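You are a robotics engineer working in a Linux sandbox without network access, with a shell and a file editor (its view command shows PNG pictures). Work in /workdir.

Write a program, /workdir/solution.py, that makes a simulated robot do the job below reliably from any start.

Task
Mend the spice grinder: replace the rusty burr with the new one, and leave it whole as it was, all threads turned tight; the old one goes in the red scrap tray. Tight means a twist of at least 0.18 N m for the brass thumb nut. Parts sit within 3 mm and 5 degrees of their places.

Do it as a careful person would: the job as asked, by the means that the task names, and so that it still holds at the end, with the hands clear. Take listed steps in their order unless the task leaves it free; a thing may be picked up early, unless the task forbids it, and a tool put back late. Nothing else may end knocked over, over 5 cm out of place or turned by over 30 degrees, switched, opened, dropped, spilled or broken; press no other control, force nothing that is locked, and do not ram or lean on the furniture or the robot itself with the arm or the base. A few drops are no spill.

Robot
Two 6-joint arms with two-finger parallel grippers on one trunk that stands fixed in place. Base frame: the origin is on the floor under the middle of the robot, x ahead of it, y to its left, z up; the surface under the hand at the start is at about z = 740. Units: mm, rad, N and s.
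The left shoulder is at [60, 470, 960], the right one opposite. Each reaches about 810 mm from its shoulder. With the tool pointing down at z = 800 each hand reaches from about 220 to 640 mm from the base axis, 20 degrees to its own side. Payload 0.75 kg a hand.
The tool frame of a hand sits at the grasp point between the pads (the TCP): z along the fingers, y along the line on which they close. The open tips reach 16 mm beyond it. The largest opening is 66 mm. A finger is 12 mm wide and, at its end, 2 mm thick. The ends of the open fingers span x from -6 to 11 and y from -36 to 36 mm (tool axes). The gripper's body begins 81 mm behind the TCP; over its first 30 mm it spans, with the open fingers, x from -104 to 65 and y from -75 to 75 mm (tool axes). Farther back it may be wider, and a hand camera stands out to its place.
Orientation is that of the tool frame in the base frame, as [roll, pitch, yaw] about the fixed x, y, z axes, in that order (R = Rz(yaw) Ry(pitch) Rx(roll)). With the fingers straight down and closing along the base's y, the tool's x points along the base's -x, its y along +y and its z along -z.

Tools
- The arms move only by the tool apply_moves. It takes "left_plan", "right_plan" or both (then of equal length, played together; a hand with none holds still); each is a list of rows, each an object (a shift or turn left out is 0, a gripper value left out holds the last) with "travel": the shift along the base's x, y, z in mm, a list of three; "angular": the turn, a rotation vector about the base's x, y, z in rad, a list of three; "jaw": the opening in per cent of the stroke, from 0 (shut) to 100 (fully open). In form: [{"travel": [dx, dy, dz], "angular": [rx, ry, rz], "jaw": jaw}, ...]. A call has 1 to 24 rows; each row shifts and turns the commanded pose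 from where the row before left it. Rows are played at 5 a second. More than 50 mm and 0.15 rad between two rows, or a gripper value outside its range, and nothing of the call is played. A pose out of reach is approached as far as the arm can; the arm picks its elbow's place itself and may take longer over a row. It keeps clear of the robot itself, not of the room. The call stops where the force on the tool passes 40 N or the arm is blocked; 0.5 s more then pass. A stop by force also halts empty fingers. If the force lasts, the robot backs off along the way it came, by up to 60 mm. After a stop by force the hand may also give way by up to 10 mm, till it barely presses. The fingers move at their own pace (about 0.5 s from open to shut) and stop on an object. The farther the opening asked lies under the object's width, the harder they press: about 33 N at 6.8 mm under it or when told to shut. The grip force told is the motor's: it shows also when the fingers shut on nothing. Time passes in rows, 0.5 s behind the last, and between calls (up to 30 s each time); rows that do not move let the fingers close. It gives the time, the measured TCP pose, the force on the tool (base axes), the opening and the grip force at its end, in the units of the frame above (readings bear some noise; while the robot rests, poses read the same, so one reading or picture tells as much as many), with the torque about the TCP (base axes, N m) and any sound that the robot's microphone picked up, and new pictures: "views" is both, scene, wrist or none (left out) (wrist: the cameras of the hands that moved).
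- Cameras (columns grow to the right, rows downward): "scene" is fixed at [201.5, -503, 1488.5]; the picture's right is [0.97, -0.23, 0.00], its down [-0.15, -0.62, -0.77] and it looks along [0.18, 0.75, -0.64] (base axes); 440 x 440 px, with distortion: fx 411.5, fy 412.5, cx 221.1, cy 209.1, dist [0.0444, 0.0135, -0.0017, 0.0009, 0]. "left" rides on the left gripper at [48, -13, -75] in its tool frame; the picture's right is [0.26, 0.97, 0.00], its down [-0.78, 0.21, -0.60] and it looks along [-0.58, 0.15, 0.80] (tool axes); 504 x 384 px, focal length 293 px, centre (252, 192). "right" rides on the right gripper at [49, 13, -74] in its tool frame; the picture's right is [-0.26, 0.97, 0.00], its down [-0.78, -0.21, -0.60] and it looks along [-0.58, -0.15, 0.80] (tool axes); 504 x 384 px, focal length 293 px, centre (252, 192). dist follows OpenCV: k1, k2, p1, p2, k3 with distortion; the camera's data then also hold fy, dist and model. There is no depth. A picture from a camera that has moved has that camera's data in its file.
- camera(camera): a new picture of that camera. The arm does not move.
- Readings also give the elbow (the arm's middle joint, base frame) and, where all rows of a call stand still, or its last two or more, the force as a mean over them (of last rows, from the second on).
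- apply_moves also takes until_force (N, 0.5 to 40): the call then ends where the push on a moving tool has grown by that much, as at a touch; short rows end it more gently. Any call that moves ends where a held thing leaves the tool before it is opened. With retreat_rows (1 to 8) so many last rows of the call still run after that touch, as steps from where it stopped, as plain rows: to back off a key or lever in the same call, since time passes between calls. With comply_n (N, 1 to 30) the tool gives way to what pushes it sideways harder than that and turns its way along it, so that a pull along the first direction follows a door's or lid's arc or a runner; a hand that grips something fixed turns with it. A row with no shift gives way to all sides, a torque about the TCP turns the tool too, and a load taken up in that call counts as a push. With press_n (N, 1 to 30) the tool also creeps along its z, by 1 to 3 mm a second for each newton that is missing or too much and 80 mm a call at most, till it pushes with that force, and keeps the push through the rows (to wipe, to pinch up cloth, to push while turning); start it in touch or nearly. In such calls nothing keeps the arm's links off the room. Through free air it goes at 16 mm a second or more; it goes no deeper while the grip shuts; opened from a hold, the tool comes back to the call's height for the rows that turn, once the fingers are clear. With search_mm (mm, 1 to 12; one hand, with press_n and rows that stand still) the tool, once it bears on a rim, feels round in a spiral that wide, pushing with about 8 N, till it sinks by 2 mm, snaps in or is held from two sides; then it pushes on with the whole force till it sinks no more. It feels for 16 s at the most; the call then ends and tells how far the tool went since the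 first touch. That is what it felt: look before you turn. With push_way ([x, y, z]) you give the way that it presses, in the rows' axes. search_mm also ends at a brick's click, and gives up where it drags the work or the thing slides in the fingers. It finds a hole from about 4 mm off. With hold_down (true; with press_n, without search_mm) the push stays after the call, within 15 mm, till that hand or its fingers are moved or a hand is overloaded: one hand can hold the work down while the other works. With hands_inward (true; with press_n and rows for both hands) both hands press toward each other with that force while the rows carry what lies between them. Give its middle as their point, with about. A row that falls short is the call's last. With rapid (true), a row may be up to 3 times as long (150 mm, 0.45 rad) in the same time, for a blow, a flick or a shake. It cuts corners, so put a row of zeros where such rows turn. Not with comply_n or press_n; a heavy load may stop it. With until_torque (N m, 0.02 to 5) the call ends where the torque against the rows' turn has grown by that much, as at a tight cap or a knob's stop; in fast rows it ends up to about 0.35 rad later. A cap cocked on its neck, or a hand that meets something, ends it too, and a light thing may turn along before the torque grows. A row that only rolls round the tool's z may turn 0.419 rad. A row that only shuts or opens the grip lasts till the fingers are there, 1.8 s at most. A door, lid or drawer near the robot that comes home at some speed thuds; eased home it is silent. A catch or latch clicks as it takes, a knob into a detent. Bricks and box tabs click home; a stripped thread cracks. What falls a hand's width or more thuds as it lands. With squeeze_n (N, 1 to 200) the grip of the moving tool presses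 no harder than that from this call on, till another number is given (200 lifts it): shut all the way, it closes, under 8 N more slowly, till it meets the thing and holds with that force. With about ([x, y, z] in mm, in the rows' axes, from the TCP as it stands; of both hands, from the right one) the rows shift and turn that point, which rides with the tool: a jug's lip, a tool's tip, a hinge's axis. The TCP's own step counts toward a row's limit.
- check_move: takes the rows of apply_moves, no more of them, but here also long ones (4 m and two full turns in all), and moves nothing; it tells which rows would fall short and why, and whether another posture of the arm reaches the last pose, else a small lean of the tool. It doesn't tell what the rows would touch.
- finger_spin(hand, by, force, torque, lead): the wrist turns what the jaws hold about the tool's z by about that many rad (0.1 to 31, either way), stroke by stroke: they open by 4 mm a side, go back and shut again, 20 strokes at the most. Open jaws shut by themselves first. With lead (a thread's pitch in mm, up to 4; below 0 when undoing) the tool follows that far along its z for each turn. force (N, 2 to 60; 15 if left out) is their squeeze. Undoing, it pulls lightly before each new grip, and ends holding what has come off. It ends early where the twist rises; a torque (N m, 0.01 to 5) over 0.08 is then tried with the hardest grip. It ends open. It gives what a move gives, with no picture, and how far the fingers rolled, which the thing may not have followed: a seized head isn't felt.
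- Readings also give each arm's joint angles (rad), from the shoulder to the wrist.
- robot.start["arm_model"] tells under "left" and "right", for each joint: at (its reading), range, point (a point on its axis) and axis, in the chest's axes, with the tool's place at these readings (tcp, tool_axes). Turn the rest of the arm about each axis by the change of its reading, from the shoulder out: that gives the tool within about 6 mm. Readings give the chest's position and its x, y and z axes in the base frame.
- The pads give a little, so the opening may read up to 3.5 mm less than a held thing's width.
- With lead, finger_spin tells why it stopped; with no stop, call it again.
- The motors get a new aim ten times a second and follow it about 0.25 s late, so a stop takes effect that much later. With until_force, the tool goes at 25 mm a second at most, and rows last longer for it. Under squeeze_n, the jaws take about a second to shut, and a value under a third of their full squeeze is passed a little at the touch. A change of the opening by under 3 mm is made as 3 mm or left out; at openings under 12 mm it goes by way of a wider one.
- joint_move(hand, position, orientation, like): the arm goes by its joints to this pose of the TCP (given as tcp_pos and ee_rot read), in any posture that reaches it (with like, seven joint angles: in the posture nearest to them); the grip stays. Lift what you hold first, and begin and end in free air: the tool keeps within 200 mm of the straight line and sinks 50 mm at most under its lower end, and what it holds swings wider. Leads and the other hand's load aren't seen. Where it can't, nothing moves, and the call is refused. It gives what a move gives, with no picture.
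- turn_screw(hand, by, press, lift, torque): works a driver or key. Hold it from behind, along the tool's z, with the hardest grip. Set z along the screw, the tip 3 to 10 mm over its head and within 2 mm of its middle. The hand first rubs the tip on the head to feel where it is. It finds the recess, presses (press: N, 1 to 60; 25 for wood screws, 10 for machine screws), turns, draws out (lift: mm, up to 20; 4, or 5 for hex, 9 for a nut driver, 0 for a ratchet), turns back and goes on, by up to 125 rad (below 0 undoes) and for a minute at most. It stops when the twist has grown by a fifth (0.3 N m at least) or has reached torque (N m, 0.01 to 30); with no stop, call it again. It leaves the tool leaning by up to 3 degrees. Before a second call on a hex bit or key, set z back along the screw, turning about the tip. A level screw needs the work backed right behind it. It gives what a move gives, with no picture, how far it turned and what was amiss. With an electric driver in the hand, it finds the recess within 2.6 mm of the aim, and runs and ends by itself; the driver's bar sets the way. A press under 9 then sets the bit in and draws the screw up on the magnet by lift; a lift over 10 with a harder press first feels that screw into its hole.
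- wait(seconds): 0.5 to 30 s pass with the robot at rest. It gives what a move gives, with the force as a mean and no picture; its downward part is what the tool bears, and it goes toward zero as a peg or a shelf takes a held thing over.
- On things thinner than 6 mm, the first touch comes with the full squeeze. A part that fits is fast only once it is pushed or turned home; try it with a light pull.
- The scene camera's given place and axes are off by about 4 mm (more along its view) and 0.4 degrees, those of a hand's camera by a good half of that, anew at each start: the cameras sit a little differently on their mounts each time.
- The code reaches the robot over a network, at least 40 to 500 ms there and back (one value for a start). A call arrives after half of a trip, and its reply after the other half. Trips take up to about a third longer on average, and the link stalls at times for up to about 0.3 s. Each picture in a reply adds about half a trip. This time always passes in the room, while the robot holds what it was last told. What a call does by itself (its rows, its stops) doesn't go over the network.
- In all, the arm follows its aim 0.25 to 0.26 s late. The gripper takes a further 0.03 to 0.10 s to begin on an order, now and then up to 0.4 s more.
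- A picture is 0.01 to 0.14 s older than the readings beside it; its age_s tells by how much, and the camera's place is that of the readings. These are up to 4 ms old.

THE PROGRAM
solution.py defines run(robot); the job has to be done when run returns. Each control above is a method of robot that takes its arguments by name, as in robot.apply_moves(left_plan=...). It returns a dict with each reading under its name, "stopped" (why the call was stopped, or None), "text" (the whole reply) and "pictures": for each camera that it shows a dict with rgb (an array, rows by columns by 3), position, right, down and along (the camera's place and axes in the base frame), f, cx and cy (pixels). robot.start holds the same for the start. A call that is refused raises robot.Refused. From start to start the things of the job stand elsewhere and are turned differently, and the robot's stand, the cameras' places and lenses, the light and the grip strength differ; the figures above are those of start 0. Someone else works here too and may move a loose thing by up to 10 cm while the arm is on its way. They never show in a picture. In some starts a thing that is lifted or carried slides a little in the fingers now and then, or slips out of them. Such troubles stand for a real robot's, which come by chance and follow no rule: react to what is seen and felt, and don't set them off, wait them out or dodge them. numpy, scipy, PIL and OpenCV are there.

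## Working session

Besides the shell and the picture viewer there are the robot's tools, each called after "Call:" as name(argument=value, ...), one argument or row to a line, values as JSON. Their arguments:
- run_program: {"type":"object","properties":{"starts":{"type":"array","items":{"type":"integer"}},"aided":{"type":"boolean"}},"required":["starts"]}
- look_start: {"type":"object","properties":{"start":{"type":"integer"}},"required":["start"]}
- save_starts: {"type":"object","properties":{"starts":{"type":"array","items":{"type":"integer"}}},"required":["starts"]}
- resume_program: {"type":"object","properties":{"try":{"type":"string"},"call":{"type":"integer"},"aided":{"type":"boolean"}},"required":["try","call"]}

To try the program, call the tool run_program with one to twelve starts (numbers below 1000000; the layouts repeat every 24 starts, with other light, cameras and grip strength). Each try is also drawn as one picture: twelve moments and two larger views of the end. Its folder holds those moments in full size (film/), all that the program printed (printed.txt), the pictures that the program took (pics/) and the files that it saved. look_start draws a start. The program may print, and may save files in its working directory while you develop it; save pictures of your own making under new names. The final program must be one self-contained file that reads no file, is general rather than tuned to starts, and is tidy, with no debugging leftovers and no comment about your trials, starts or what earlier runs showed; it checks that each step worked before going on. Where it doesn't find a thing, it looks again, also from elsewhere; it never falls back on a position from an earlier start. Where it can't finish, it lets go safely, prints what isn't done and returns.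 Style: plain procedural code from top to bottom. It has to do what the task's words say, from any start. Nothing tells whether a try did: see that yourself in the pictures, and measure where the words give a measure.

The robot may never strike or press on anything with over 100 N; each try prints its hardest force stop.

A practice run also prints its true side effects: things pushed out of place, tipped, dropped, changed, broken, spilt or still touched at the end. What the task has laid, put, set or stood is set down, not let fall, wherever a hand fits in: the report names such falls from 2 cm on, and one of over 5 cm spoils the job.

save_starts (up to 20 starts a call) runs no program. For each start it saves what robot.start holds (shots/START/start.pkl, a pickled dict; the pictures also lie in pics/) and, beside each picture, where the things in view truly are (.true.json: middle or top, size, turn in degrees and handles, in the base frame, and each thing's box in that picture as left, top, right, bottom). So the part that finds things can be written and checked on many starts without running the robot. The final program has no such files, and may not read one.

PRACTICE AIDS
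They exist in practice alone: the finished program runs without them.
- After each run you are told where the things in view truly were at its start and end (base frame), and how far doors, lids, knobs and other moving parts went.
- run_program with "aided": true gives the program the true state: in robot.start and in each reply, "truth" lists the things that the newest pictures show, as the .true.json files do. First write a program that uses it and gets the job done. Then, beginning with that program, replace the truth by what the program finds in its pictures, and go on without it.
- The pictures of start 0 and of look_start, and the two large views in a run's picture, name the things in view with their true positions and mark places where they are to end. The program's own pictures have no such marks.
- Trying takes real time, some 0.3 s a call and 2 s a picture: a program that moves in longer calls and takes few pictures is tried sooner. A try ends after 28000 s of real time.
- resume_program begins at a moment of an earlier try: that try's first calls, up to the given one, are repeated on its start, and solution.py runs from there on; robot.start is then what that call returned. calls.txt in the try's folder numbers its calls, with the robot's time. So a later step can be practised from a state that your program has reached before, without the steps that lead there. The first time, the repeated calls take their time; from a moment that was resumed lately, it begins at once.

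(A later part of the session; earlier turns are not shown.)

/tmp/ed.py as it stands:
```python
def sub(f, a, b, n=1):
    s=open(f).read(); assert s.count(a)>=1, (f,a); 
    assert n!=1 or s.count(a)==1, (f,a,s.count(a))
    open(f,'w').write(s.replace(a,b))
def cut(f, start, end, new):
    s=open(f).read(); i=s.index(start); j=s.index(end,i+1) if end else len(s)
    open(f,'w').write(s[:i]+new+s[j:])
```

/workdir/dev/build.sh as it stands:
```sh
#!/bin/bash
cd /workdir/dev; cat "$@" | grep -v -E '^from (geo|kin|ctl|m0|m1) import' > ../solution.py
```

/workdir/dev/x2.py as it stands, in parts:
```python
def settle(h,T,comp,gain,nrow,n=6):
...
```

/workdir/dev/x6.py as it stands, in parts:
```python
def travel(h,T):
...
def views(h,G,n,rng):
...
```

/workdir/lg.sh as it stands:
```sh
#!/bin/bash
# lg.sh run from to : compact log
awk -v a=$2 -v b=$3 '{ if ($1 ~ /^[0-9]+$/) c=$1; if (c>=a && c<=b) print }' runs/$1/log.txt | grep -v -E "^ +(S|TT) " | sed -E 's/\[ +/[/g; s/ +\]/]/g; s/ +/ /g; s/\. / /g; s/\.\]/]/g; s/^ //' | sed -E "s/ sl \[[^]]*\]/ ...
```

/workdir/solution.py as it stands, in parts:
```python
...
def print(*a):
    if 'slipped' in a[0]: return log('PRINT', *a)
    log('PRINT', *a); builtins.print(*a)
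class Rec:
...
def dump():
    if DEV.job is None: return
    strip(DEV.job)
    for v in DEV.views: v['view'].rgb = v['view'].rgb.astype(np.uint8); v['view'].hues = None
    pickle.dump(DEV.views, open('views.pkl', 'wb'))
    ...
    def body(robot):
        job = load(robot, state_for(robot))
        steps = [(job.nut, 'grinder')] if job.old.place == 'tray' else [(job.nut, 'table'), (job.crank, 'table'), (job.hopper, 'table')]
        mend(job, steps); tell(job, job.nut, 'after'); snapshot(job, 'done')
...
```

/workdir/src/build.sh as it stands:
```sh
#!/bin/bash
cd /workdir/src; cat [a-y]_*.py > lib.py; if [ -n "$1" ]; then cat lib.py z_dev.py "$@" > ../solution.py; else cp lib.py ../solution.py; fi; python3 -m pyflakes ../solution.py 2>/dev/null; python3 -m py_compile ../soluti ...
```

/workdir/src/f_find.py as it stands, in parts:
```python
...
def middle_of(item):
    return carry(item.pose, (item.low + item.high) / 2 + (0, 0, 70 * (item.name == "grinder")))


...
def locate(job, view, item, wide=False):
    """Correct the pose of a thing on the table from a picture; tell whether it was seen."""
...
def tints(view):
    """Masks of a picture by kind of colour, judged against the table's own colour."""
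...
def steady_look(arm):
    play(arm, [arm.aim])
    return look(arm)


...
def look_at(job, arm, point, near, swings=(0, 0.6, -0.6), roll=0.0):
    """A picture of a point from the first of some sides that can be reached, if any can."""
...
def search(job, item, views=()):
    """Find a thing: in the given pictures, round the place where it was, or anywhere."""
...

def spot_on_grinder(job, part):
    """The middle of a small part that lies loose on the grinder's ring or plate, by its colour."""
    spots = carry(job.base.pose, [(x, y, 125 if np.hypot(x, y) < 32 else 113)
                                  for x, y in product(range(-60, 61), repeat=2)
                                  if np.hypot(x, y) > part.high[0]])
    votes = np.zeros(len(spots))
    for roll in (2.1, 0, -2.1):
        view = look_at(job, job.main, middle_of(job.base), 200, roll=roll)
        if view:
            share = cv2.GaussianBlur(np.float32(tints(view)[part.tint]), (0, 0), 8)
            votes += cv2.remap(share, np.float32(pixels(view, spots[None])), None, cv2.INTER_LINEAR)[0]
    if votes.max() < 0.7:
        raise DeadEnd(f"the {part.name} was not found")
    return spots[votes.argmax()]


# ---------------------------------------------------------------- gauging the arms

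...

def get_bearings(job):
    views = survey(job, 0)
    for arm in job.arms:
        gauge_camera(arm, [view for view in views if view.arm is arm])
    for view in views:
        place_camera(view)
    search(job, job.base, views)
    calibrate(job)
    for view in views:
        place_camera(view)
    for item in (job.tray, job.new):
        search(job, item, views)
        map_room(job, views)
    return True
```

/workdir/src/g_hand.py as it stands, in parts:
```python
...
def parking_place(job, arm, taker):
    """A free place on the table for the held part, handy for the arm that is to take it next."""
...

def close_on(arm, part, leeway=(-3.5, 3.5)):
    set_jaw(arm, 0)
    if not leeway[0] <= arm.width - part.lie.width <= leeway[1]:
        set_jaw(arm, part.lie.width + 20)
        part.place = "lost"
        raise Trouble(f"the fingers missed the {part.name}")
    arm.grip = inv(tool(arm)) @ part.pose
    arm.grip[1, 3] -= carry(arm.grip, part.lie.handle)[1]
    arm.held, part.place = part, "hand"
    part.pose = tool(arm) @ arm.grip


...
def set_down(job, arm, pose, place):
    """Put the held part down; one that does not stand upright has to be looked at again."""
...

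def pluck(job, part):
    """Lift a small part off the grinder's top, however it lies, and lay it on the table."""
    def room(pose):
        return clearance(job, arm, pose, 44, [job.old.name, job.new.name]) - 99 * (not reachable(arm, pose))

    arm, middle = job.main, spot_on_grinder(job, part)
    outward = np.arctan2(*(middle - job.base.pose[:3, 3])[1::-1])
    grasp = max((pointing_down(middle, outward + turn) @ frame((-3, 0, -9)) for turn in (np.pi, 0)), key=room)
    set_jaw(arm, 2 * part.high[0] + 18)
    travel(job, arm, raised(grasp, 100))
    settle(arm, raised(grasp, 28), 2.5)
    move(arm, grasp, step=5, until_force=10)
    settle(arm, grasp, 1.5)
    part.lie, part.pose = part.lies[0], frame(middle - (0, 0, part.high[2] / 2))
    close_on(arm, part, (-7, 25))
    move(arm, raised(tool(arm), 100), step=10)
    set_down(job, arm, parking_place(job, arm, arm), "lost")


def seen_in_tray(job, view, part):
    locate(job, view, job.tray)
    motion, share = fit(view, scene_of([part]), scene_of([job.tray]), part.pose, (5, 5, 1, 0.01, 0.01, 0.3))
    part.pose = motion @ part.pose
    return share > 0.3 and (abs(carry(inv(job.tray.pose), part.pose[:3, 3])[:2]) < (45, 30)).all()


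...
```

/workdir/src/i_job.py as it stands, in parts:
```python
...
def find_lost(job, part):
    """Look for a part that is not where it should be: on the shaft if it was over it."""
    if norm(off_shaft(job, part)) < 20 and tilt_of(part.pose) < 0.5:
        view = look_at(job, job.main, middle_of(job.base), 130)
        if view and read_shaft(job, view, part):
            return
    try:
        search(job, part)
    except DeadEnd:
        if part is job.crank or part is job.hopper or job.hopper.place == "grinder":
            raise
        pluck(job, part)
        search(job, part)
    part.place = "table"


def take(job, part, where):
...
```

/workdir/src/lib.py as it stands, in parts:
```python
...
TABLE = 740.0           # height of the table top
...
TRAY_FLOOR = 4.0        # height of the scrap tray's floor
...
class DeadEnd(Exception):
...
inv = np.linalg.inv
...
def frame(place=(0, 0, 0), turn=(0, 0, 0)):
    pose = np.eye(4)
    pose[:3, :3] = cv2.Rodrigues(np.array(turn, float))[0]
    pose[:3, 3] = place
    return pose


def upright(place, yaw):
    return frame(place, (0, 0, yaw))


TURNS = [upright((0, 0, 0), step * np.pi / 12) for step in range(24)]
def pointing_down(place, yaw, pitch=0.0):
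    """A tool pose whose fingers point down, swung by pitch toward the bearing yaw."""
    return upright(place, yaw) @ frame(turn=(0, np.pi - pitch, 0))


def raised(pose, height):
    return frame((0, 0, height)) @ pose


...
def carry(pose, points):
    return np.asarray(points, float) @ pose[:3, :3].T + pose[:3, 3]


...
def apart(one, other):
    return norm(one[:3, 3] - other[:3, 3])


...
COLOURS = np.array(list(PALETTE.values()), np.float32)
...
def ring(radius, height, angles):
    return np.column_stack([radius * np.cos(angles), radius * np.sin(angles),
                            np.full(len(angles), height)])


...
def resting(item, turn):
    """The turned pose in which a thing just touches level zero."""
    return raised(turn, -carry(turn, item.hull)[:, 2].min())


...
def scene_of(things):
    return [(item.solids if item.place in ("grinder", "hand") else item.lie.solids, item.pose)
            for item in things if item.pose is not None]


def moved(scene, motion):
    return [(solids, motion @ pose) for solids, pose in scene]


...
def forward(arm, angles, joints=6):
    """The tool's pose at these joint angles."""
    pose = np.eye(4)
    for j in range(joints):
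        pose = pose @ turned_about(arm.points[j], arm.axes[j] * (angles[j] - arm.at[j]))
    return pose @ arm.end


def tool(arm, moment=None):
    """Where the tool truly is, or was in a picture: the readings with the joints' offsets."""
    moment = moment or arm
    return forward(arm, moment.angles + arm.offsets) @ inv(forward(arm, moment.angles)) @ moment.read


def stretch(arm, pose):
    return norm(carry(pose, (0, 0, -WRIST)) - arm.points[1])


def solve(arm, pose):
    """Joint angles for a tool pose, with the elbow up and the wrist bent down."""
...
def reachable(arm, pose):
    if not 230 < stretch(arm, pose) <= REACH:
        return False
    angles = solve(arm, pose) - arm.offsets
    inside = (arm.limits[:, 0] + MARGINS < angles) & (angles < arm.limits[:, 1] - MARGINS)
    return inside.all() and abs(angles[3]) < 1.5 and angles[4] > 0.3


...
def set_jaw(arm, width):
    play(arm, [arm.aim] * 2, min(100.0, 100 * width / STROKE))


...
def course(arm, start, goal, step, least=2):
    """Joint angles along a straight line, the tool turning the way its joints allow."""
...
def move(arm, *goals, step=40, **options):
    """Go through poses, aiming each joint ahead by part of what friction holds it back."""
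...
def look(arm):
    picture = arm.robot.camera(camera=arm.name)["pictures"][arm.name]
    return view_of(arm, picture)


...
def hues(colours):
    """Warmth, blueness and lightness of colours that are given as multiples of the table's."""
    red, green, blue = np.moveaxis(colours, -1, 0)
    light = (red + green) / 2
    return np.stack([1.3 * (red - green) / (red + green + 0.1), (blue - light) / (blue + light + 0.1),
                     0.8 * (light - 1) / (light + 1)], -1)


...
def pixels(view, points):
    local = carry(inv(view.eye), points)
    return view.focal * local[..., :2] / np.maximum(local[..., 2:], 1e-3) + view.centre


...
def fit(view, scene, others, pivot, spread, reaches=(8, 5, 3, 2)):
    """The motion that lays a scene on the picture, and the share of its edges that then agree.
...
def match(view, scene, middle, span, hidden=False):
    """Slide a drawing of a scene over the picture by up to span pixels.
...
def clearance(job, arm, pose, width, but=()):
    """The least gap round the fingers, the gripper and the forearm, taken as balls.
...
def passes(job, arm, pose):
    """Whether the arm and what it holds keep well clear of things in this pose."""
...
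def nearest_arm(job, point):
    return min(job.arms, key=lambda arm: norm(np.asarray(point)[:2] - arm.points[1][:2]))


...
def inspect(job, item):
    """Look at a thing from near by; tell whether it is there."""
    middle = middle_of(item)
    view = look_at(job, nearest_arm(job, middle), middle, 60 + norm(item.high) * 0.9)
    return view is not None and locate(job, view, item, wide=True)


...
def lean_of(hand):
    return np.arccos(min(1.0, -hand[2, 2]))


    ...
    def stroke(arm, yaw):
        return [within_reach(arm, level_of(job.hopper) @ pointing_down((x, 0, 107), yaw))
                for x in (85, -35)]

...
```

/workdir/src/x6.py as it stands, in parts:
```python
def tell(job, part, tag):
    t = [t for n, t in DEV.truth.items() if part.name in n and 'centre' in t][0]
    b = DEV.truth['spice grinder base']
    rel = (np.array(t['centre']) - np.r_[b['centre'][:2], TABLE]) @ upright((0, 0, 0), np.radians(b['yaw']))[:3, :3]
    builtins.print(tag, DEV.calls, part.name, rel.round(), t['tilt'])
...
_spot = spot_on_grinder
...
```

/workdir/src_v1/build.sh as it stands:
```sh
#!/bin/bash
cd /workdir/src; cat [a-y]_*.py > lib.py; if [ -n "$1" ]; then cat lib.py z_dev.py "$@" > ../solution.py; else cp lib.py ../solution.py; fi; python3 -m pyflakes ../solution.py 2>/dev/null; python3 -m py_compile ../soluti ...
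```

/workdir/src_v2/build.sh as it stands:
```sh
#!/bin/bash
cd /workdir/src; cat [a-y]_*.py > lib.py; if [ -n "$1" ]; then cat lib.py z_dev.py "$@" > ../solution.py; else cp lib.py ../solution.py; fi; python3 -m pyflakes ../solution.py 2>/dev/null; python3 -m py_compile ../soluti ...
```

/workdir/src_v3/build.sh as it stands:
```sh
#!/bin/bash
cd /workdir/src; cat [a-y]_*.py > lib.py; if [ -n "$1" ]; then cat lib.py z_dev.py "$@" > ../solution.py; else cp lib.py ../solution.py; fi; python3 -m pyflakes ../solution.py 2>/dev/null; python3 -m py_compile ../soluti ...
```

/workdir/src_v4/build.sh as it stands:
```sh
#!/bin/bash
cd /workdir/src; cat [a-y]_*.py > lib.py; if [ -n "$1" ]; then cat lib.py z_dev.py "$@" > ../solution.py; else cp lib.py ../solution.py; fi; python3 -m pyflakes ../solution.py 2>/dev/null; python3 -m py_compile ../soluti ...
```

Call:
resume_program(
  try="030_start64",
  call=163,
  aided=true,
)

```text
start 64: the program ran to its end; ended at 741 s after 239 calls; force stops 0; side effects: none; picture: runs/039_start64/film.png
truly, at the start (base frame, mm): spice grinder base middle [511.0, 160.0, 838.0], turned -108.0 degrees; new burr middle [506.0, 14.0, 758.0], turned 44.0 degrees; copper hopper middle [511.0, 160.0, 876.0], turned -108.0 degrees; grinder crank middle [498.0, 119.0, 933.0], turned -108.0 degrees; brass thumb nut middle [511.0, 160.0, 934.0], turned -108.0 degrees; rusty burr middle [511.0, 160.0, 858.0], turned -108.0 degrees; scrap top [403.0, -195.0, 744.0], turned -15.0 degrees; red scrap tray middle [403.0, -195.0, 755.0], turned -15.0 degrees
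truly, at the end (base frame, mm): spice grinder base middle [511.0, 160.0, 838.0], turned -108.0 degrees; new burr middle [506.0, 14.0, 758.0], turned 44.0 degrees; copper hopper middle [465.0, 581.0, 776.0], turned -75.0 degrees; grinder crank middle [522.0, 424.0, 761.0], turned -5.0 degrees; brass thumb nut middle [458.0, 341.0, 753.0], turned 71.0 degrees; rusty burr middle [511.0, 160.0, 858.0], turned -108.0 degrees; scrap top [403.0, -195.0, 744.0], turned -15.0 degrees; leaflet middle [768.0, 239.0, 873.0], turned -97.0 degrees
lost 163 thumb nut [-21.  74. 222.]
the thumb nut may have fallen into the hopper; looking under it
lost 283 thumb nut [-21.  74.  -0.]
spot [-17.  -8. 125.] 374 thumb nut [-15. -12. 125.] 96
found 402 thumb nut table [452. 344. 753.] 90 [458.0, 341.0, 753.0] 90
after 402 thumb nut [-156. -106.   13.] 90
```

Call:
resume_program(
  try="030_start63",
  call=171,
  aided=true,
)

```text
start 63: the program ran to its end; ended at 865 s after 240 calls; force stops 0; side effects: none; picture: runs/040_start63/film.png
truly, at the start (base frame, mm): spice grinder base middle [420.0, 157.0, 838.0], turned -137.0 degrees; new burr middle [319.0, 20.0, 758.0], turned -77.0 degrees; copper hopper middle [420.0, 157.0, 876.0], turned -137.0 degrees; grinder crank middle [387.0, 127.0, 933.0], turned -137.0 degrees; brass thumb nut middle [420.0, 157.0, 934.0], turned -137.0 degrees; rusty burr middle [420.0, 157.0, 858.0], turned -137.0 degrees; scrap top [520.0, -120.0, 744.0], turned -90.0 degrees; red scrap tray middle [520.0, -120.0, 755.0], turned -90.0 degrees
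truly, at the end (base frame, mm): spice grinder base middle [420.0, 157.0, 838.0], turned -137.0 degrees; new burr middle [319.0, 20.0, 758.0], turned -77.0 degrees; copper hopper middle [479.0, 562.0, 776.0], turned -77.0 degrees; grinder crank middle [434.0, 431.0, 761.0], turned 173.0 degrees; brass thumb nut middle [452.0, 339.0, 753.0], turned 74.0 degrees; rusty burr middle [420.0, 156.0, 858.0], turned -137.0 degrees; scrap top [520.0, -120.0, 744.0], turned -90.0 degrees; leaflet middle [793.0, 149.0, 873.0], turned -92.0 degrees
lost 171 thumb nut [ 10.  49. 236.]
the thumb nut may have fallen into the hopper; looking under it
lost 293 thumb nut [ 9. 47. -1.]
spot [-17.  -6. 125.] 386 thumb nut [-15. -10. 124.] 104
found 411 thumb nut table [448. 342. 753.] 90 [452.0, 339.0, 753.0] 90
after 411 thumb nut [-148. -111.   13.] 90
```

```bash
cd /workdir/src; python3 - <<'E'
import sys; sys.path.insert(0,'/tmp')
from ed import *
cut('f_find.py','def spot_on_grinder','# ---------------------------------------------------------------- gauging','''def spot_loose_nut(job):
    """Where the nut's middle is on the grinder, if it lies loose on the ring or the plate."""
    spots = np.array([(x, y, 125 if np.hypot(x, y) < 32 else 113)
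                      for x, y in product(range(-60, 61), repeat=2) if np.hypot(x, y) > 17])
    votes = np.zeros(len(spots))
    for roll in (2.1, 0, -2.1):
        view = look_at(job, job.main, middle_of(job.base), 180, roll=roll)
        if view and locate(job, view, job.base):
            brass = cv2.GaussianBlur(np.float32(tints(view)["brass"]), (0, 0), 8)
            shown = np.float32(pixels(view, carry(job.base.pose, spots[None])))
            votes += cv2.remap(brass, shown, None, cv2.INTER_LINEAR)[0]
    return spots[votes.argmax()] if votes.max() > 0.7 else None


''')
cut('g_hand.py','def pluck(','def seen_in_tray','''def pluck_nut(job, spot):
    """Lift the nut from a spot on the grinder, however it lies, and lay it on the table."""
    def grasp(turn):
        outward = np.arctan2(spot[1], spot[0])
        return job.base.pose @ pointing_down(spot, outward + turn) @ frame((-3, 0, -9))

    def merit(turn):
        room = clearance(job, arm, grasp(turn), 46, [job.old.name, job.new.name])
        return reachable(arm, grasp(turn)), room

    arm, nut = job.main, job.nut
    turn = max((np.pi, 0), key=merit)
    set_jaw(arm, 46)
    travel(job, arm, raised(grasp(turn), 100))
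    settle(arm, raised(grasp(turn), 28), 2.5)
    locate(job, steady_look(arm), job.base)
    move(arm, grasp(turn), step=5, until_force=10)
    settle(arm, grasp(turn), 1.5)
    nut.lie, nut.pose = nut.lies[0], job.base.pose @ frame(spot - (0, 0, nut.high[2] / 2))
    close_on(arm, nut, 7)
    move(arm, raised(tool(arm), 100), step=10)
    set_down(job, arm, parking_place(job, arm, arm), "lost")


''')
sub('g_hand.py','''def close_on(arm, part, leeway=(-3.5, 3.5)):
    set_jaw(arm, 0)
    if not leeway[0] <= arm.width - part.lie.width <= leeway[1]:''','''def close_on(arm, part, leeway=3.5):
    set_jaw(arm, 0)
    if abs(arm.width - part.lie.width) > leeway:''')
sub('i_job.py','''    try:
        search(job, part)
    except DeadEnd:
        if part is job.crank or part is job.hopper or job.hopper.place == "grinder":
            raise
        pluck(job, part)
        search(job, part)
    part.place = "table"
''','''    if part is job.nut and job.hopper.place == "table":
        spot = spot_loose_nut(job)
        if spot is not None:
            pluck_nut(job, spot)
    search(job, part)
    part.place = "table"
''')
cut('x6.py','_spot =','def get_bearings','''_spot = spot_loose_nut
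def spot_loose_nut(job):
    s = _spot(job); tell(job, job.nut, 'spot ' + str(s)); return s
''')
E
./build.sh x2.py x6.py
```

```text
(no output)
```

Call:
resume_program(
  try="030_start61",
  call=172,
  aided=true,
)

```text
start 61: the program ran to its end; ended at 691 s after 166 calls; force stops 0; side effects: none; picture: runs/041_start61/film.png
truly, at the start (base frame, mm): spice grinder base middle [389.0, 151.0, 838.0], turned -20.0 degrees; new burr middle [571.0, -123.0, 758.0], turned 47.0 degrees; copper hopper middle [389.0, 151.0, 876.0], turned -20.0 degrees; grinder crank middle [430.0, 136.0, 933.0], turned -20.0 degrees; brass thumb nut middle [389.0, 151.0, 934.0], turned -20.0 degrees; rusty burr middle [389.0, 151.0, 858.0], turned -20.0 degrees; scrap top [470.0, -270.0, 744.0], turned -90.0 degrees
truly, at the end (base frame, mm): spice grinder base middle [387.0, 150.0, 838.0], turned -22.0 degrees; new burr middle [571.0, -123.0, 758.0], turned 47.0 degrees; copper hopper middle [461.0, 334.0, 776.0], turned 72.0 degrees; grinder crank middle [521.0, 471.0, 761.0], turned 1.0 degrees; brass thumb nut middle [472.0, 577.0, 753.0], turned 104.0 degrees; rusty burr middle [386.0, 150.0, 858.0], turned -22.0 degrees; scrap top [470.0, -270.0, 744.0], turned -90.0 degrees; red scrap tray middle [470.0, -270.0, 755.0], turned -90.0 degrees
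lost 172 thumb nut [ 16.  41. 239.]
the thumb nut may have fallen into the hopper; looking under it
lost 297 thumb nut [16. 41. -0.]
spot [ 50  36 113] 307 thumb nut [ 44.  35. 113.] 90
found 338 thumb nut table [464. 582. 753.] 90 [472.0, 577.0, 753.0] 90
after 338 thumb nut [-81. 428.  13.] 90
```

Call:
resume_program(
  try="030_start64",
  call=163,
  aided=true,
)

```text
start 64: the program ran to its end; ended at 629 s after 168 calls; force stops 0; side effects: none; picture: runs/042_start64/film.png
truly, at the start (base frame, mm): spice grinder base middle [511.0, 160.0, 838.0], turned -108.0 degrees; new burr middle [506.0, 14.0, 758.0], turned 44.0 degrees; copper hopper middle [511.0, 160.0, 876.0], turned -108.0 degrees; grinder crank middle [498.0, 119.0, 933.0], turned -108.0 degrees; brass thumb nut middle [511.0, 160.0, 934.0], turned -108.0 degrees; rusty burr middle [511.0, 160.0, 858.0], turned -108.0 degrees; scrap top [403.0, -195.0, 744.0], turned -15.0 degrees; red scrap tray middle [403.0, -195.0, 755.0], turned -15.0 degrees
truly, at the end (base frame, mm): spice grinder base middle [511.0, 160.0, 838.0], turned -108.0 degrees; new burr middle [506.0, 14.0, 758.0], turned 44.0 degrees; copper hopper middle [463.0, 579.0, 776.0], turned -76.0 degrees; grinder crank middle [522.0, 425.0, 761.0], turned -6.0 degrees; brass thumb nut middle [458.0, 341.0, 753.0], turned 72.0 degrees; rusty burr middle [511.0, 160.0, 858.0], turned -108.0 degrees; scrap top [403.0, -195.0, 744.0], turned -15.0 degrees; leaflet middle [768.0, 239.0, 873.0], turned -97.0 degrees
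lost 163 thumb nut [-21.  74. 222.]
the thumb nut may have fallen into the hopper; looking under it
lost 290 thumb nut [-21.  75.  -0.]
spot [-17  -9 125] 300 thumb nut [-14. -13. 125.] 95
found 331 thumb nut table [456. 342. 753.] 90 [458.0, 341.0, 753.0] 90
after 331 thumb nut [-156. -106.   13.] 90
```

```bash
cd /workdir; cat runs/02[5-7]_*/log.txt runs/031_*/log.txt | grep -E "^ +(TEXT|STOP)" | sed -E 's/^ +(TEXT|STOP) [0-9]+ //; s/-?[0-9]+(\.[0-9]+)?/N/g' | cut -c1-150 | sort | uniq -c | sort -rn | head -30; for f in runs/031_*/log.txt; do grep "feels_tight" $f | tail -3 | sed -E 's/.* M \[ *-?[0-9]+ +-?[0-9]+ +(-?[0-9]+)\].*/\1/' | tr '\n' ' '; echo -n "| "; done
```

```text
    503 stopped in row N (left hand): the force on the tool changed by as much as was asked; the commanded pose now lies on the row's line, as far along as th
    277 stops so far: N, the hardest at N N
    195 right hand out of reach, approached as far as the arm can: row N (row N: joint N at its end (N is at the shoulder); short by N mm and N rad)
     53 right hand out of reach, approached as far as the arm can: row N (row N: the arm is stretched; short by N mm and N rad)
     45 stopped in row N (right hand): the force on the tool changed by as much as was asked; the commanded pose now lies on the row's line, as far along as t
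     40 stopped in row N (left hand): the torque grew by the amount asked; the commanded pose is now the measured one
     18 stopped in row N (left hand): the held thing left the tool; the commanded pose is now the measured one
     13 left hand out of reach, approached as far as the arm can: row N (row N: joint N at its end (N is at the shoulder); short by N mm and N rad)
     10 right hand out of reach, approached as far as the arm can: row N (row N: the arm would meet the robot's body; short by N mm and N rad)
     10 right hand out of reach, approached as far as the arm can: row N (row N: joint N, N at its end (N is at the shoulder); short by N mm and N rad)
      7 right hand out of reach, approached as far as the arm can: row N (row N: the arm can't take that pose from this posture; short by N mm and N rad)
      6 the left forearm leant on something, up to N N
      6 stopped in row N (right hand): the held thing left the tool; the commanded pose is now the measured one
      5 left hand out of reach, approached as far as the arm can: row N (row N: the arm is stretched; short by N mm and N rad)
      4 left hand out of reach, approached as far as the arm can: row N (row N: the arm would meet the robot's body; short by N mm and N rad)
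      4 heard: thud, thud
      3 heard: thud
      2 stopped in row N (right hand): the force on the tool passed its limit at N N (the readings are from after the stop); the commanded pose is now the mea
      2 stopped in row N (left hand): the force on the tool passed its limit at N N (the readings are from after the stop); the commanded pose is now the meas
      1 left hand out of reach, approached as far as the arm can: row N (row N: joint N, N at its end (N is at the shoulder); short by N mm and N rad)
38 40 | 36 41 | 30 36 38 | 31 37 41 | 36 37 | | 37 36 | 27 35 37 | 28 49 62 | 37 43 | 48 43 | 46 57 | 
```

```bash
cd /workdir; ./lg.sh 031_start80 440 474 150 | grep -v "^fit" | tail -32
```

```text
442 833.5 l steady_look/regrip_nut [424.2 170.8 944.5] q5 2.59 w 46.1 F [0.7 -0.5 0.3] M [-1 -7 -1] 
444 836.8 l set_jaw/close_on [426 171.8 944.7] q5 2.59 w 27.0 F [2.1 -1.8 0] M [9 -3 -8] 
445 840.2 l roll/tighten [425.5 170.4 944] q5 -2.59 w 27.0 F [1.7 -0.6 -0.6] M [-19 5 6] rel [0.8 0.3 185.5] [-0.1 -0.1 62.8]
446 841.7 l set_jaw/let_go [423.8 172.2 944.4] q5 -2.60 w 46.1 F [-0.4 0.8 -0.3] M [-3 -3 2] 
447 845.2 l roll/regrip_nut [424.4 171.6 944.7] q5 2.58 w 46.1 F [0 -1.9 0.1] M [5 1 -4] 
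448 846.3 l steady_look/regrip_nut [424.8 171.3 944.7] q5 2.59 w 46.1 F [1.4 -1.3 -0.1] M [2 1 -1] 
450 848.8 l nudge/settle [424.5 171.6 944.8] q5 2.59 w 46.1 F [-2 1 -0.5] M [-5 -3 -3] 
451 850.3 l nudge/settle [425.3 170.9 945.7] q5 2.59 w 46.1 F [-2.1 1.9 0.2] M [-1 -3 -1] 
452 851.8 l nudge/settle [426.4 170.4 946.6] q5 2.60 w 46.1 F [-2.1 2.1 -0.2] M [-2 0 -2] 
453 853.3 l set_jaw/close_on [426.7 170 946.6] q5 2.60 w 25.8 F [-1.7 0.9 0.1] M [2 0 -4] 
455 861.3 l roll/tighten [427.6 170.1 945.6] q5 -2.59 w 25.3 F [-1.4 1.5 0.3] M [11 5 7] rel [0.2 1 184.3] [0.1 0.1 62.8]
456 862.8 l set_jaw/let_go [427.8 169.9 945.6] q5 -2.60 w 46.2 F [-0.9 0.1 -0.2] M [3 0 4] 
457 866.4 l roll/regrip_nut [427.6 169.1 945.7] q5 2.58 w 46.2 F [-1.5 1 0] M [5 -2 1] 
458 867.5 l steady_look/regrip_nut [427.5 169.1 945.8] q5 2.59 w 46.2 F [-0.3 -0.4 0.3] M [-1 -3 -1] 
460 870.0 l nudge/settle [427.2 169.8 942.8] q5 2.59 w 46.2 F [2.3 -2.3 0.5] M [4 0 -4] 
461 871.5 l nudge/settle [425.8 169.4 941.8] q5 2.60 w 46.2 F [2.8 -0.9 0.3] M [-2 1 -1] 
462 873.0 l nudge/settle [423.7 169.5 943] q5 2.60 w 46.2 F [2.1 -2.8 -1] M [2 1 -1] 
463 874.5 l nudge/settle [424.3 168.7 943.8] q5 2.60 w 46.2 F [0.3 -1 -0.1] M [0 5 -1] 
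464 876.0 l set_jaw/close_on [426.6 169.7 944] q5 2.59 w 26.7 F [4.7 -2.1 -0.6] M [-1 9 5] 
STOP 465 stopped in row 19 (left hand): the torque grew by the amount asked; the commanded pose is now the measured one
465 880.7 l roll/tighten [424.1 173.3 943.7] q5 -0.29 w 25.5 F [-4 2.4 1.4] M [6 0 -16] rel [-3.4 -0.5 184.3] [0.4 -0.3 -164.9]
466 881.8 l roll/feels_tight [424 173.5 943.7] q5 -0.31 w 25.3 F [-2.5 2 1.6] M [2 -3 48] rel [-3.6 -0.5 184.3] [0.4 -0.2 -165.9]
467 882.9 l roll/feels_tight [424.1 173.7 943.6] q5 -0.35 w 25.5 F [-3.4 2.5 4.5] M [8 1 43] rel [-3.7 -0.4 184.2] [0.3 -0.3 -168.6]
468 884.2 l ease/let_go [423.9 173.8 943.6] q5 -0.36 w 25.5 F [-1.5 -1 0.1] M [4 -20 25] rel [-3.8 -0.6 184.2] [0.3 -0.4 -168.9]
469 885.7 l set_jaw/let_go [423.4 173.7 944.1] q5 -0.37 w 45.6 F [-0.4 0.7 -1.8] M [1 -3 0] 
470 887.4 l check_seat/mount [423.9 172.8 988.7] q5 -0.38 w 45.6 F [0.5 0.6 -1.3] M [-2 -1 -2] 
471 888.5 l steady_look/check_seat [423.9 172.7 989.2] q5 -0.38 w 45.6 F [0.6 -0.3 -1.3] M [-2 2 -3] 
473 891.1 l check_seat/mount [423.9 172.7 990.6] q5 -0.38 w 45.6 F [-0.4 1.4 -1.6] M [0 -1 3] 
== done thumb nut: call 473 t 891.1 real 828 cpu 61
== before end: call 473 t 891.1 real 828 cpu 61
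474 896.7 l travel/use [356.6 466.8 1131] q5 -0.01 w 45.6 F [2.2 -1 1.6] M [1 -5 -4] 
== end: call 474 t 896.7 real 831 cpu 61
```

```bash
cd /workdir; grep -H -E "leant|passed its limit" runs/02[5-7]_*/log.txt runs/031_*/log.txt | sed -E 's/log.txt: +//' | cut -c6-130; echo; grep -H "out of reach" runs/02[67]_*/log.txt runs/031_*/log.txt | sed -E 's/\/log.txt: +TEXT//; s/out of reach, approached as far as the arm can: row [0-9]+ //' | cut -c6-150 | awk '{k=$1; n[k]++; if(n[k]<=3) print}'
```

```text
025_start27/STOP 227 stopped in row 17 (right hand): the force on the tool passed its limit at 86 N (the readings are from af
025_start33/STOP 42 stopped in row 9 (right hand): the force on the tool passed its limit at 48 N (the readings are from afte
025_start35/TEXT 152 the left forearm leant on something, up to 26 N
025_start35/TEXT 153 the left forearm leant on something, up to 27 N
025_start35/TEXT 155 the left forearm leant on something, up to 27 N
025_start35/TEXT 156 the left forearm leant on something, up to 26 N
025_start35/TEXT 157 the left forearm leant on something, up to 26 N
025_start35/TEXT 158 the left forearm leant on something, up to 26 N
025_start35/STOP 165 stopped in row 18 (left hand): the force on the tool passed its limit at 135 N (the readings are from af
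025_start35/STOP 167 stopped in row 4 (left hand): the force on the tool passed its limit at 45 N (the readings are from afte

027_start51/log.txt:PRINT Giving up: the new burr is out of reach.
```

```bash
cd /workdir/src; ./build.sh; cd ..; wc solution.py; awk 'length>100{n++} length>105{print FILENAME": "FNR": "length} END{print n}' solution.py; python3 - <<'E'
import ast,re
s=open('/workdir/solution.py').read(); t=ast.parse(s)
names=[n.name for n in t.body if isinstance(n,(ast.FunctionDef,ast.ClassDef))]+[x.id for n in t.body if isinstance(n,ast.Assign) for x in n.targets if isinstance(x,ast.Name)]
print('unused:',[n for n in names if len(re.findall(r'\b'+n+r'\b',s))<2])
print('dups:',[n for n in set(names) if names.count(n)>1])
print('longest:',sorted(((n.end_lineno-n.lineno+1,n.name) for n in t.body if isinstance(n,ast.FunctionDef)),reverse=True)[:6])
E
grep -n -E "open\(|pickle|truth|DEV|import " solution.py; awk 'length>100{print FNR": "$0}' solution.py
```

```text
 1762  9937 77272 solution.py
solution.py: 1122: 107
solution.py: 1425: 108
30
unused: []
dups: []
longest: [(42, 'make_things'), (42, 'find_edges'), (33, 'sightings'), (30, 'match'), (29, 'reach_for'), (27, 'slide_on')]
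7:from itertools import product
8:from types import SimpleNamespace
10:import cv2
11:import numpy as np
12:from scipy.ndimage import gaussian_filter1d
13:from scipy.spatial import ConvexHull
14:from scipy.spatial.transform import Rotation
217:                 pairs += [carry(pose, solid.centre + [ring(r, h, angles), ring(r, h, angles + 0.01)])
251:     """A way in which a part can lie on the table: its grip's point, width and yaws, and its look."""
252:     pose = resting(part, frame(turn=(0, np.radians(tilt), 0)) @ upright((0, 0, 0), np.radians(spin)))
417:     return forward(arm, moment.angles + arm.offsets) @ inv(forward(arm, moment.angles)) @ moment.read
587:     return np.stack([1.3 * (red - green) / (red + green + 0.1), (blue - light) / (blue + light + 0.1),
713:     drawing = cv2.GaussianBlur(hues(COLOURS / COLOURS[0])[paint].reshape(*grid.shape[:2], 3), (3, 3), 0)
714:     zone = cv2.dilate(np.isfinite(depth).reshape(grid.shape[:2]).astype(np.float32), np.ones((9, 9)))
724:         (picture, drawing), ((picture ** 2).sum(2), zone), (0.3 + 0.7 * seen, (drawing ** 2).sum(2))))
797:              in ((3, 1, 12, 5), (2, 4, -2, 9), (0, 9, -20, 14), (0, 17, -45, 20)) for side in (-1, 1)]
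821:     """Go to a pose over whatever stands in the way; a held part is carried no higher than need be."""
825:     poses = ends[:1] + [forward(arm, angles) for angles in course(arm, *ends, 25 if arm.held else 40)]
828:         while floor + lifts[index] < TABLE + 340 and not passes(job, arm, raised(pose, lifts[index])):
901:     """Lay a thing so where and as turned it best matches a picture, about a point; give the score."""
954:         "lit table": (abs(warmth - 1) < 0.07) & (abs(green - 1) < 0.42) & (abs(blueness - 1) < 0.17),
970:     _, areas = cv2.connectedComponents(cv2.morphologyEx(lit | known, cv2.MORPH_OPEN, np.ones((11, 11))))
997:             around = masks["table"][max(top - 8, 0):top + tall + 8, max(left - 8, 0):left + width + 8]
1006:         return 3 * one[0] + sum(score - 0.3 for score, _, level in found if apart(level, one[2]) < 30)
1058:         views = [look_at(job, nearest_arm(job, last), last, 280, roll=roll) for roll in (0, 1.4, -1.4)]
1060:         if item is job.base and views and locate(job, views[0], item, wide=True) and inspect(job, item):
1122:     values = np.concatenate([np.zeros(3)] + [np.r_[arm.offsets, arm.mount - np.r_[arm.seen_mount, 0, 0, 0]]
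1124:     spread = np.r_[50, 50, 0.5, ([0.02, 0.008, 0.008, 0.04, 0.03, 0.05] + [0.5] * 3 + [0.004] * 3) * 2]
1138:             sides = [(0, -2.3, 0), (0.8, 0, 0.6), (0, 0, 0), (-0.8, 0, 0.6), (0, 1.2, 0), (0, 2.3, 0)]
1158:     return np.array([match(view, moved(scene, pose @ turn @ inv(pose)), carry(pose, (0, 0, 120)), 4)[1]
1204:         return [job.tray.pose @ upright((0, 0, TRAY_FLOOR), yaw) for yaw in np.arange(12) * np.pi / 6]
1224:     return (2 * lean_of(hand) + 0.3 * abs(solve(arm, hand)[5]) + max(0, stretch(arm, top) - 570) / 25
1237:     """Poses that a part lying so may have in the tool, each with a cost for how far from upright."""
1278:     own = np.arctan2(-arm.grip[0, 2], -arm.grip[2, 2])      # the tool's pitch, were the part upright
1383:         return min(clearance(job, choice[0], pose, 30, [job.hopper.name]) if reachable(choice[0], pose)
1425:     motion, share = fit(view, scene_of([part]), scene_of([job.tray]), part.pose, (5, 5, 1, 0.01, 0.01, 0.3))
1752:              (job.new, "grinder"), (job.hopper, "grinder"), (job.crank, "grinder"), (job.nut, "grinder")]
```

```bash
cd /workdir; cp src/lib.py /tmp/lib_before.py; cd src; python3 - <<'E'
import sys,glob; sys.path.insert(0,'/tmp')
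from ed import *
def any_(a,b):
    fs=[f for f in sorted(glob.glob('[a-i]_*.py')) if a in open(f).read()]
    assert len(fs)==1,(a,fs); sub(fs[0],a,b)
any_('''                pairs += [carry(pose, solid.centre + [ring(r, h, angles), ring(r, h, angles + 0.01)])
                          for r, h in solid.profile if r > 0]''','''                pairs += [carry(pose, solid.centre + [ring(r, h, angles),
                                                      ring(r, h, angles + 0.01)])
                          for r, h in solid.profile if r > 0]''')
any_('''    """A way in which a part can lie on the table: its grip's point, width and yaws, and its look."""
    pose = resting(part, frame(turn=(0, np.radians(tilt), 0)) @ upright((0, 0, 0), np.radians(spin)))''','''    """A way for a part to lie on the table: its grip's point, width and yaws, and its look."""
    pose = resting(part, frame(turn=(0, np.radians(tilt), 0))
                   @ upright((0, 0, 0), np.radians(spin)))''')
any_('''    return forward(arm, moment.angles + arm.offsets) @ inv(forward(arm, moment.angles)) @ moment.read''','''    return (forward(arm, moment.angles + arm.offsets) @ inv(forward(arm, moment.angles))
            @ moment.read)''')
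any_('''    return np.stack([1.3 * (red - green) / (red + green + 0.1), (blue - light) / (blue + light + 0.1),
''','''    return np.stack([1.3 * (red - green) / (red + green + 0.1),
                     (blue - light) / (blue + light + 0.1),
''')
any_('''    drawing = cv2.GaussianBlur(hues(COLOURS / COLOURS[0])[paint].reshape(*grid.shape[:2], 3), (3, 3), 0)
    zone = cv2.dilate(np.isfinite(depth).reshape(grid.shape[:2]).astype(np.float32), np.ones((9, 9)))''','''    depth, paint = depth.reshape(grid.shape[:2]), paint.reshape(grid.shape[:2])
    drawing = cv2.GaussianBlur(hues(COLOURS / COLOURS[0])[paint], (3, 3), 0)
    zone = cv2.dilate(np.isfinite(depth).astype(np.float32), np.ones((9, 9)))''')
any_('''        (picture, drawing), ((picture ** 2).sum(2), zone), (0.3 + 0.7 * seen, (drawing ** 2).sum(2))))''','''        (picture, drawing), ((picture ** 2).sum(2), zone),
        (0.3 + 0.7 * seen, (drawing ** 2).sum(2))))''')
any_('''             in ((3, 1, 12, 5), (2, 4, -2, 9), (0, 9, -20, 14), (0, 17, -45, 20)) for side in (-1, 1)]''','''             in ((3, 1, 12, 5), (2, 4, -2, 9), (0, 9, -20, 14), (0, 17, -45, 20))
             for side in (-1, 1)]''')
any_('''"""Go to a pose over whatever stands in the way; a held part is carried no higher than need be."""''','''"""Go to a pose over whatever stands in the way, with a held part no higher than need be."""''')
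any_('''    poses = ends[:1] + [forward(arm, angles) for angles in course(arm, *ends, 25 if arm.held else 40)]''','''    poses = ends[:1] + [forward(arm, angles)
                        for angles in course(arm, *ends, 25 if arm.held else 40)]''')
any_('''        while floor + lifts[index] < TABLE + 340 and not passes(job, arm, raised(pose, lifts[index])):''','''        while (floor + lifts[index] < TABLE + 340
               and not passes(job, arm, raised(pose, lifts[index]))):''')
any_('''"""Lay a thing so where and as turned it best matches a picture, about a point; give the score."""''','''"""Lay a thing near a point, placed and turned to match a picture best; give the score."""''')
any_('''        "lit table": (abs(warmth - 1) < 0.07) & (abs(green - 1) < 0.42) & (abs(blueness - 1) < 0.17),''','''        "lit table": (abs(warmth - 1) < 0.07) & (abs(green - 1) < 0.42)
        & (abs(blueness - 1) < 0.17),''')
any_('''    _, areas = cv2.connectedComponents(cv2.morphologyEx(lit | known, cv2.MORPH_OPEN, np.ones((11, 11))))''','''    _, areas = cv2.connectedComponents(
        cv2.morphologyEx(lit | known, cv2.MORPH_OPEN, np.ones((11, 11))))''')
any_('''            around = masks["table"][max(top - 8, 0):top + tall + 8, max(left - 8, 0):left + width + 8]''','''            around = masks["table"][max(top - 8, 0):top + tall + 8,
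                                    max(left - 8, 0):left + width + 8]''')
any_('''        return 3 * one[0] + sum(score - 0.3 for score, _, level in found if apart(level, one[2]) < 30)''','''        return 3 * one[0] + sum(score - 0.3 for score, _, level in found
                                if apart(level, one[2]) < 30)''')
any_('''        views = [look_at(job, nearest_arm(job, last), last, 280, roll=roll) for roll in (0, 1.4, -1.4)]''','''        views = [look_at(job, nearest_arm(job, last), last, 280, roll=roll)
                 for roll in (0, 1.4, -1.4)]''')
any_('''        if item is job.base and views and locate(job, views[0], item, wide=True) and inspect(job, item):''','''        if (item is job.base and views and locate(job, views[0], item, wide=True)
                and inspect(job, item)):''')
any_('''    values = np.concatenate([np.zeros(3)] + [np.r_[arm.offsets, arm.mount - np.r_[arm.seen_mount, 0, 0, 0]]
                                             for arm in job.arms])
    spread = np.r_[50, 50, 0.5, ([0.02, 0.008, 0.008, 0.04, 0.03, 0.05] + [0.5] * 3 + [0.004] * 3) * 2]''','''    values = np.concatenate([np.zeros(3)] + [
        np.r_[arm.offsets, arm.mount - np.r_[arm.seen_mount, 0, 0, 0]] for arm in job.arms])
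    joints, mount = [0.02, 0.008, 0.008, 0.04, 0.03, 0.05], [0.5] * 3 + [0.004] * 3
    spread = np.r_[50, 50, 0.5, joints, mount, joints, mount]''')
any_('''            sides = [(0, -2.3, 0), (0.8, 0, 0.6), (0, 0, 0), (-0.8, 0, 0.6), (0, 1.2, 0), (0, 2.3, 0)]''','''            sides = [(0, -2.3, 0), (0.8, 0, 0.6), (0, 0, 0), (-0.8, 0, 0.6), (0, 1.2, 0),
                     (0, 2.3, 0)]''')
any_('''    return np.array([match(view, moved(scene, pose @ turn @ inv(pose)), carry(pose, (0, 0, 120)), 4)[1]
                     for turn in TURNS])''','''    return np.array([match(view, moved(scene, pose @ turn @ inv(pose)),
                           carry(pose, (0, 0, 120)), 4)[1] for turn in TURNS])''')
any_('''        return [job.tray.pose @ upright((0, 0, TRAY_FLOOR), yaw) for yaw in np.arange(12) * np.pi / 6]''','''        return [job.tray.pose @ upright((0, 0, TRAY_FLOOR), yaw)
                for yaw in np.arange(12) * np.pi / 6]''')
any_('''    return (2 * lean_of(hand) + 0.3 * abs(solve(arm, hand)[5]) + max(0, stretch(arm, top) - 570) / 25
            + max(0, 12 - room) / 5 if room > 1 else np.inf)''','''    if room <= 1:
        return np.inf
    return (2 * lean_of(hand) + 0.3 * abs(solve(arm, hand)[5])
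            + max(0, stretch(arm, top) - 570) / 25 + max(0, 12 - room) / 5)''')
any_('''"""Poses that a part lying so may have in the tool, each with a cost for how far from upright."""''','''"""Poses that a part lying so may have in the tool, each with a cost for not being upright."""''')
any_('''-arm.grip[2, 2])      # the tool's pitch, were the part upright''','''-arm.grip[2, 2])      # the pitch that holds it upright''')
any_('''        return min(clearance(job, choice[0], pose, 30, [job.hopper.name]) if reachable(choice[0], pose)
                   else -np.inf for pose in stroke(*choice))''','''        return min(clearance(job, choice[0], pose, 30, [job.hopper.name])
                   if reachable(choice[0], pose) else -np.inf for pose in stroke(*choice))''')
any_('''    motion, share = fit(view, scene_of([part]), scene_of([job.tray]), part.pose, (5, 5, 1, 0.01, 0.01, 0.3))''','''    motion, share = fit(view, scene_of([part]), scene_of([job.tray]), part.pose,
                        (5, 5, 1, 0.01, 0.01, 0.3))''')
any_('''             (job.new, "grinder"), (job.hopper, "grinder"), (job.crank, "grinder"), (job.nut, "grinder")]''','''             (job.new, "grinder"), (job.hopper, "grinder"), (job.crank, "grinder"),
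             (job.nut, "grinder")]''')
E
./build.sh; cd ..; awk 'length>100{print FNR": "$0}' solution.py; python3 - <<'E'
import ast
def fs(p):
    t=ast.parse(open(p).read()); d={}
    for n in t.body:
        if isinstance(n,ast.FunctionDef):
            b=n.body[1:] if ast.get_docstring(n) else n.body
            d[n.name]=[ast.dump(x) for x in b]
    return d
a,b=fs('/tmp/lib_before.py'),fs('/workdir/solution.py'); print([k for k in a if a[k]!=b[k]])
E
sed -n '/^# -* the job$/,$p' solution.py
```

```text
['match', 'gauge_arms', 'strain']
# ---------------------------------------------------------------- the job

def find_lost(job, part):
    """Look for a part that is not where it should be: on the shaft if it was over it."""
    if norm(off_shaft(job, part)) < 20 and tilt_of(part.pose) < 0.5:
        view = look_at(job, job.main, middle_of(job.base), 130)
        if view and read_shaft(job, view, part):
            return
    if part is job.nut and job.hopper.place == "table":
        spot = spot_loose_nut(job)
        if spot is not None:
            pluck_nut(job, spot)
    search(job, part)
    part.place = "table"


def take(job, part, where):
    """Grip a part and lift it clear."""
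    arm = reach_for(job, part, where)
    mounted = part.place == "grinder"
    if mounted and part is job.nut:
        unscrew(job, arm)
    else:
        close_on(arm, part)
    if mounted:
        draw_off(job, arm)
    else:
        move(arm, raised(tool(arm), 30), step=10)


def put(job, arm, where):
    """Put the held part where it belongs, or else on the table to be taken anew."""
    if where == "tray":
        put_in_tray(job, arm)
    if where == "grinder":
        mount(job, arm)
    if arm.held:
        taker = nearest_arm(job, job.tray.pose[:3, 3]) if where == "tray" else job.main
        set_down(job, arm, parking_place(job, arm, taker), "table")


def back_off(job):
    """Raise the hands that are down among the things."""
    for arm in job.arms:
        if not arm.held and arm.width < 30:
            set_jaw(arm, 40)
        height = tool(arm)[2, 3]
        if height < TABLE + 250:
            move(arm, raised(tool(arm), min(110, TABLE + 260 - height)), step=15)


def holder(job):
    return next((arm for arm in job.arms if arm.held), None)


def persist(job, tries, step, *what):
    """Do a step, starting it over after a mishap."""
    for _ in range(tries):
        try:
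            if step(job, *what):
                return
        except (Trouble, job.robot.Refused) as trouble:
            print(f"{trouble}; trying again")
            back_off(job)
    raise DeadEnd(f"{tries} tries were of no avail")


def deliver(job, part, where):
    """Bring a part to the table, the tray or the grinder, or nearer; tell whether it is there."""
    if part.place == "lost":
        find_lost(job, part)
    if part is job.hopper and part.lie is not part.lies[0]:
        tip_up_hopper(job)
    elif not part.place == where == "table":
        if part.place != "hand":
            take(job, part, where)
        put(job, holder(job), where)
    return part.place == where


def work_through(job, steps):
    while steps:
        persist(job, 14, deliver, *steps[0])
        steps.pop(0)


def mend(job, steps):
    """Do the steps and strike them off; lift the hopper for a nut that is nowhere else."""
    persist(job, 3, get_bearings)
    try:
        work_through(job, steps)
    except DeadEnd:
        if job.nut.place != "lost" or job.hopper.place != "grinder":
            raise
        print("the thumb nut may have fallen into the hopper; looking under it")
        if job.old.place == "tray":
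            steps[:0] = [(job.hopper, "grinder"), (job.crank, "grinder")]
        steps[:0] = [(job.crank, "table"), (job.hopper, "table"), (job.nut, "table")]
        work_through(job, steps)


def withdraw(job):
    """Set down whatever is still held, and take both hands away."""
    arm = holder(job)
    try:
        if arm:
            set_down(job, arm, parking_place(job, arm, arm), "table")
    except (Trouble, DeadEnd, job.robot.Refused):
        if arm.held:
            lower(arm, raised(arm.held.pose, TABLE - arm.held.pose[2, 3]))
            let_go(arm, "lost")
    back_off(job)
    use(job, None)


def run(robot):
    job = make_things()
    job.robot, job.arms = robot, [make_arm(robot, name) for name in ("left", "right")]
    steps = [(job.nut, "table"), (job.crank, "table"), (job.hopper, "table"), (job.old, "tray"),
             (job.new, "grinder"), (job.hopper, "grinder"), (job.crank, "grinder"),
             (job.nut, "grinder")]
    try:
        mend(job, steps)
    except (Trouble, DeadEnd, robot.Refused) as trouble:
        print(f"Giving up: {trouble}.")
    for part, where in steps:
        print(f"Not done: bringing the {part.name} to the {where}.")
    try:
        withdraw(job)
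    except (Trouble, robot.Refused) as trouble:
        print(f"Not done: taking the hands away; {trouble}.")
```

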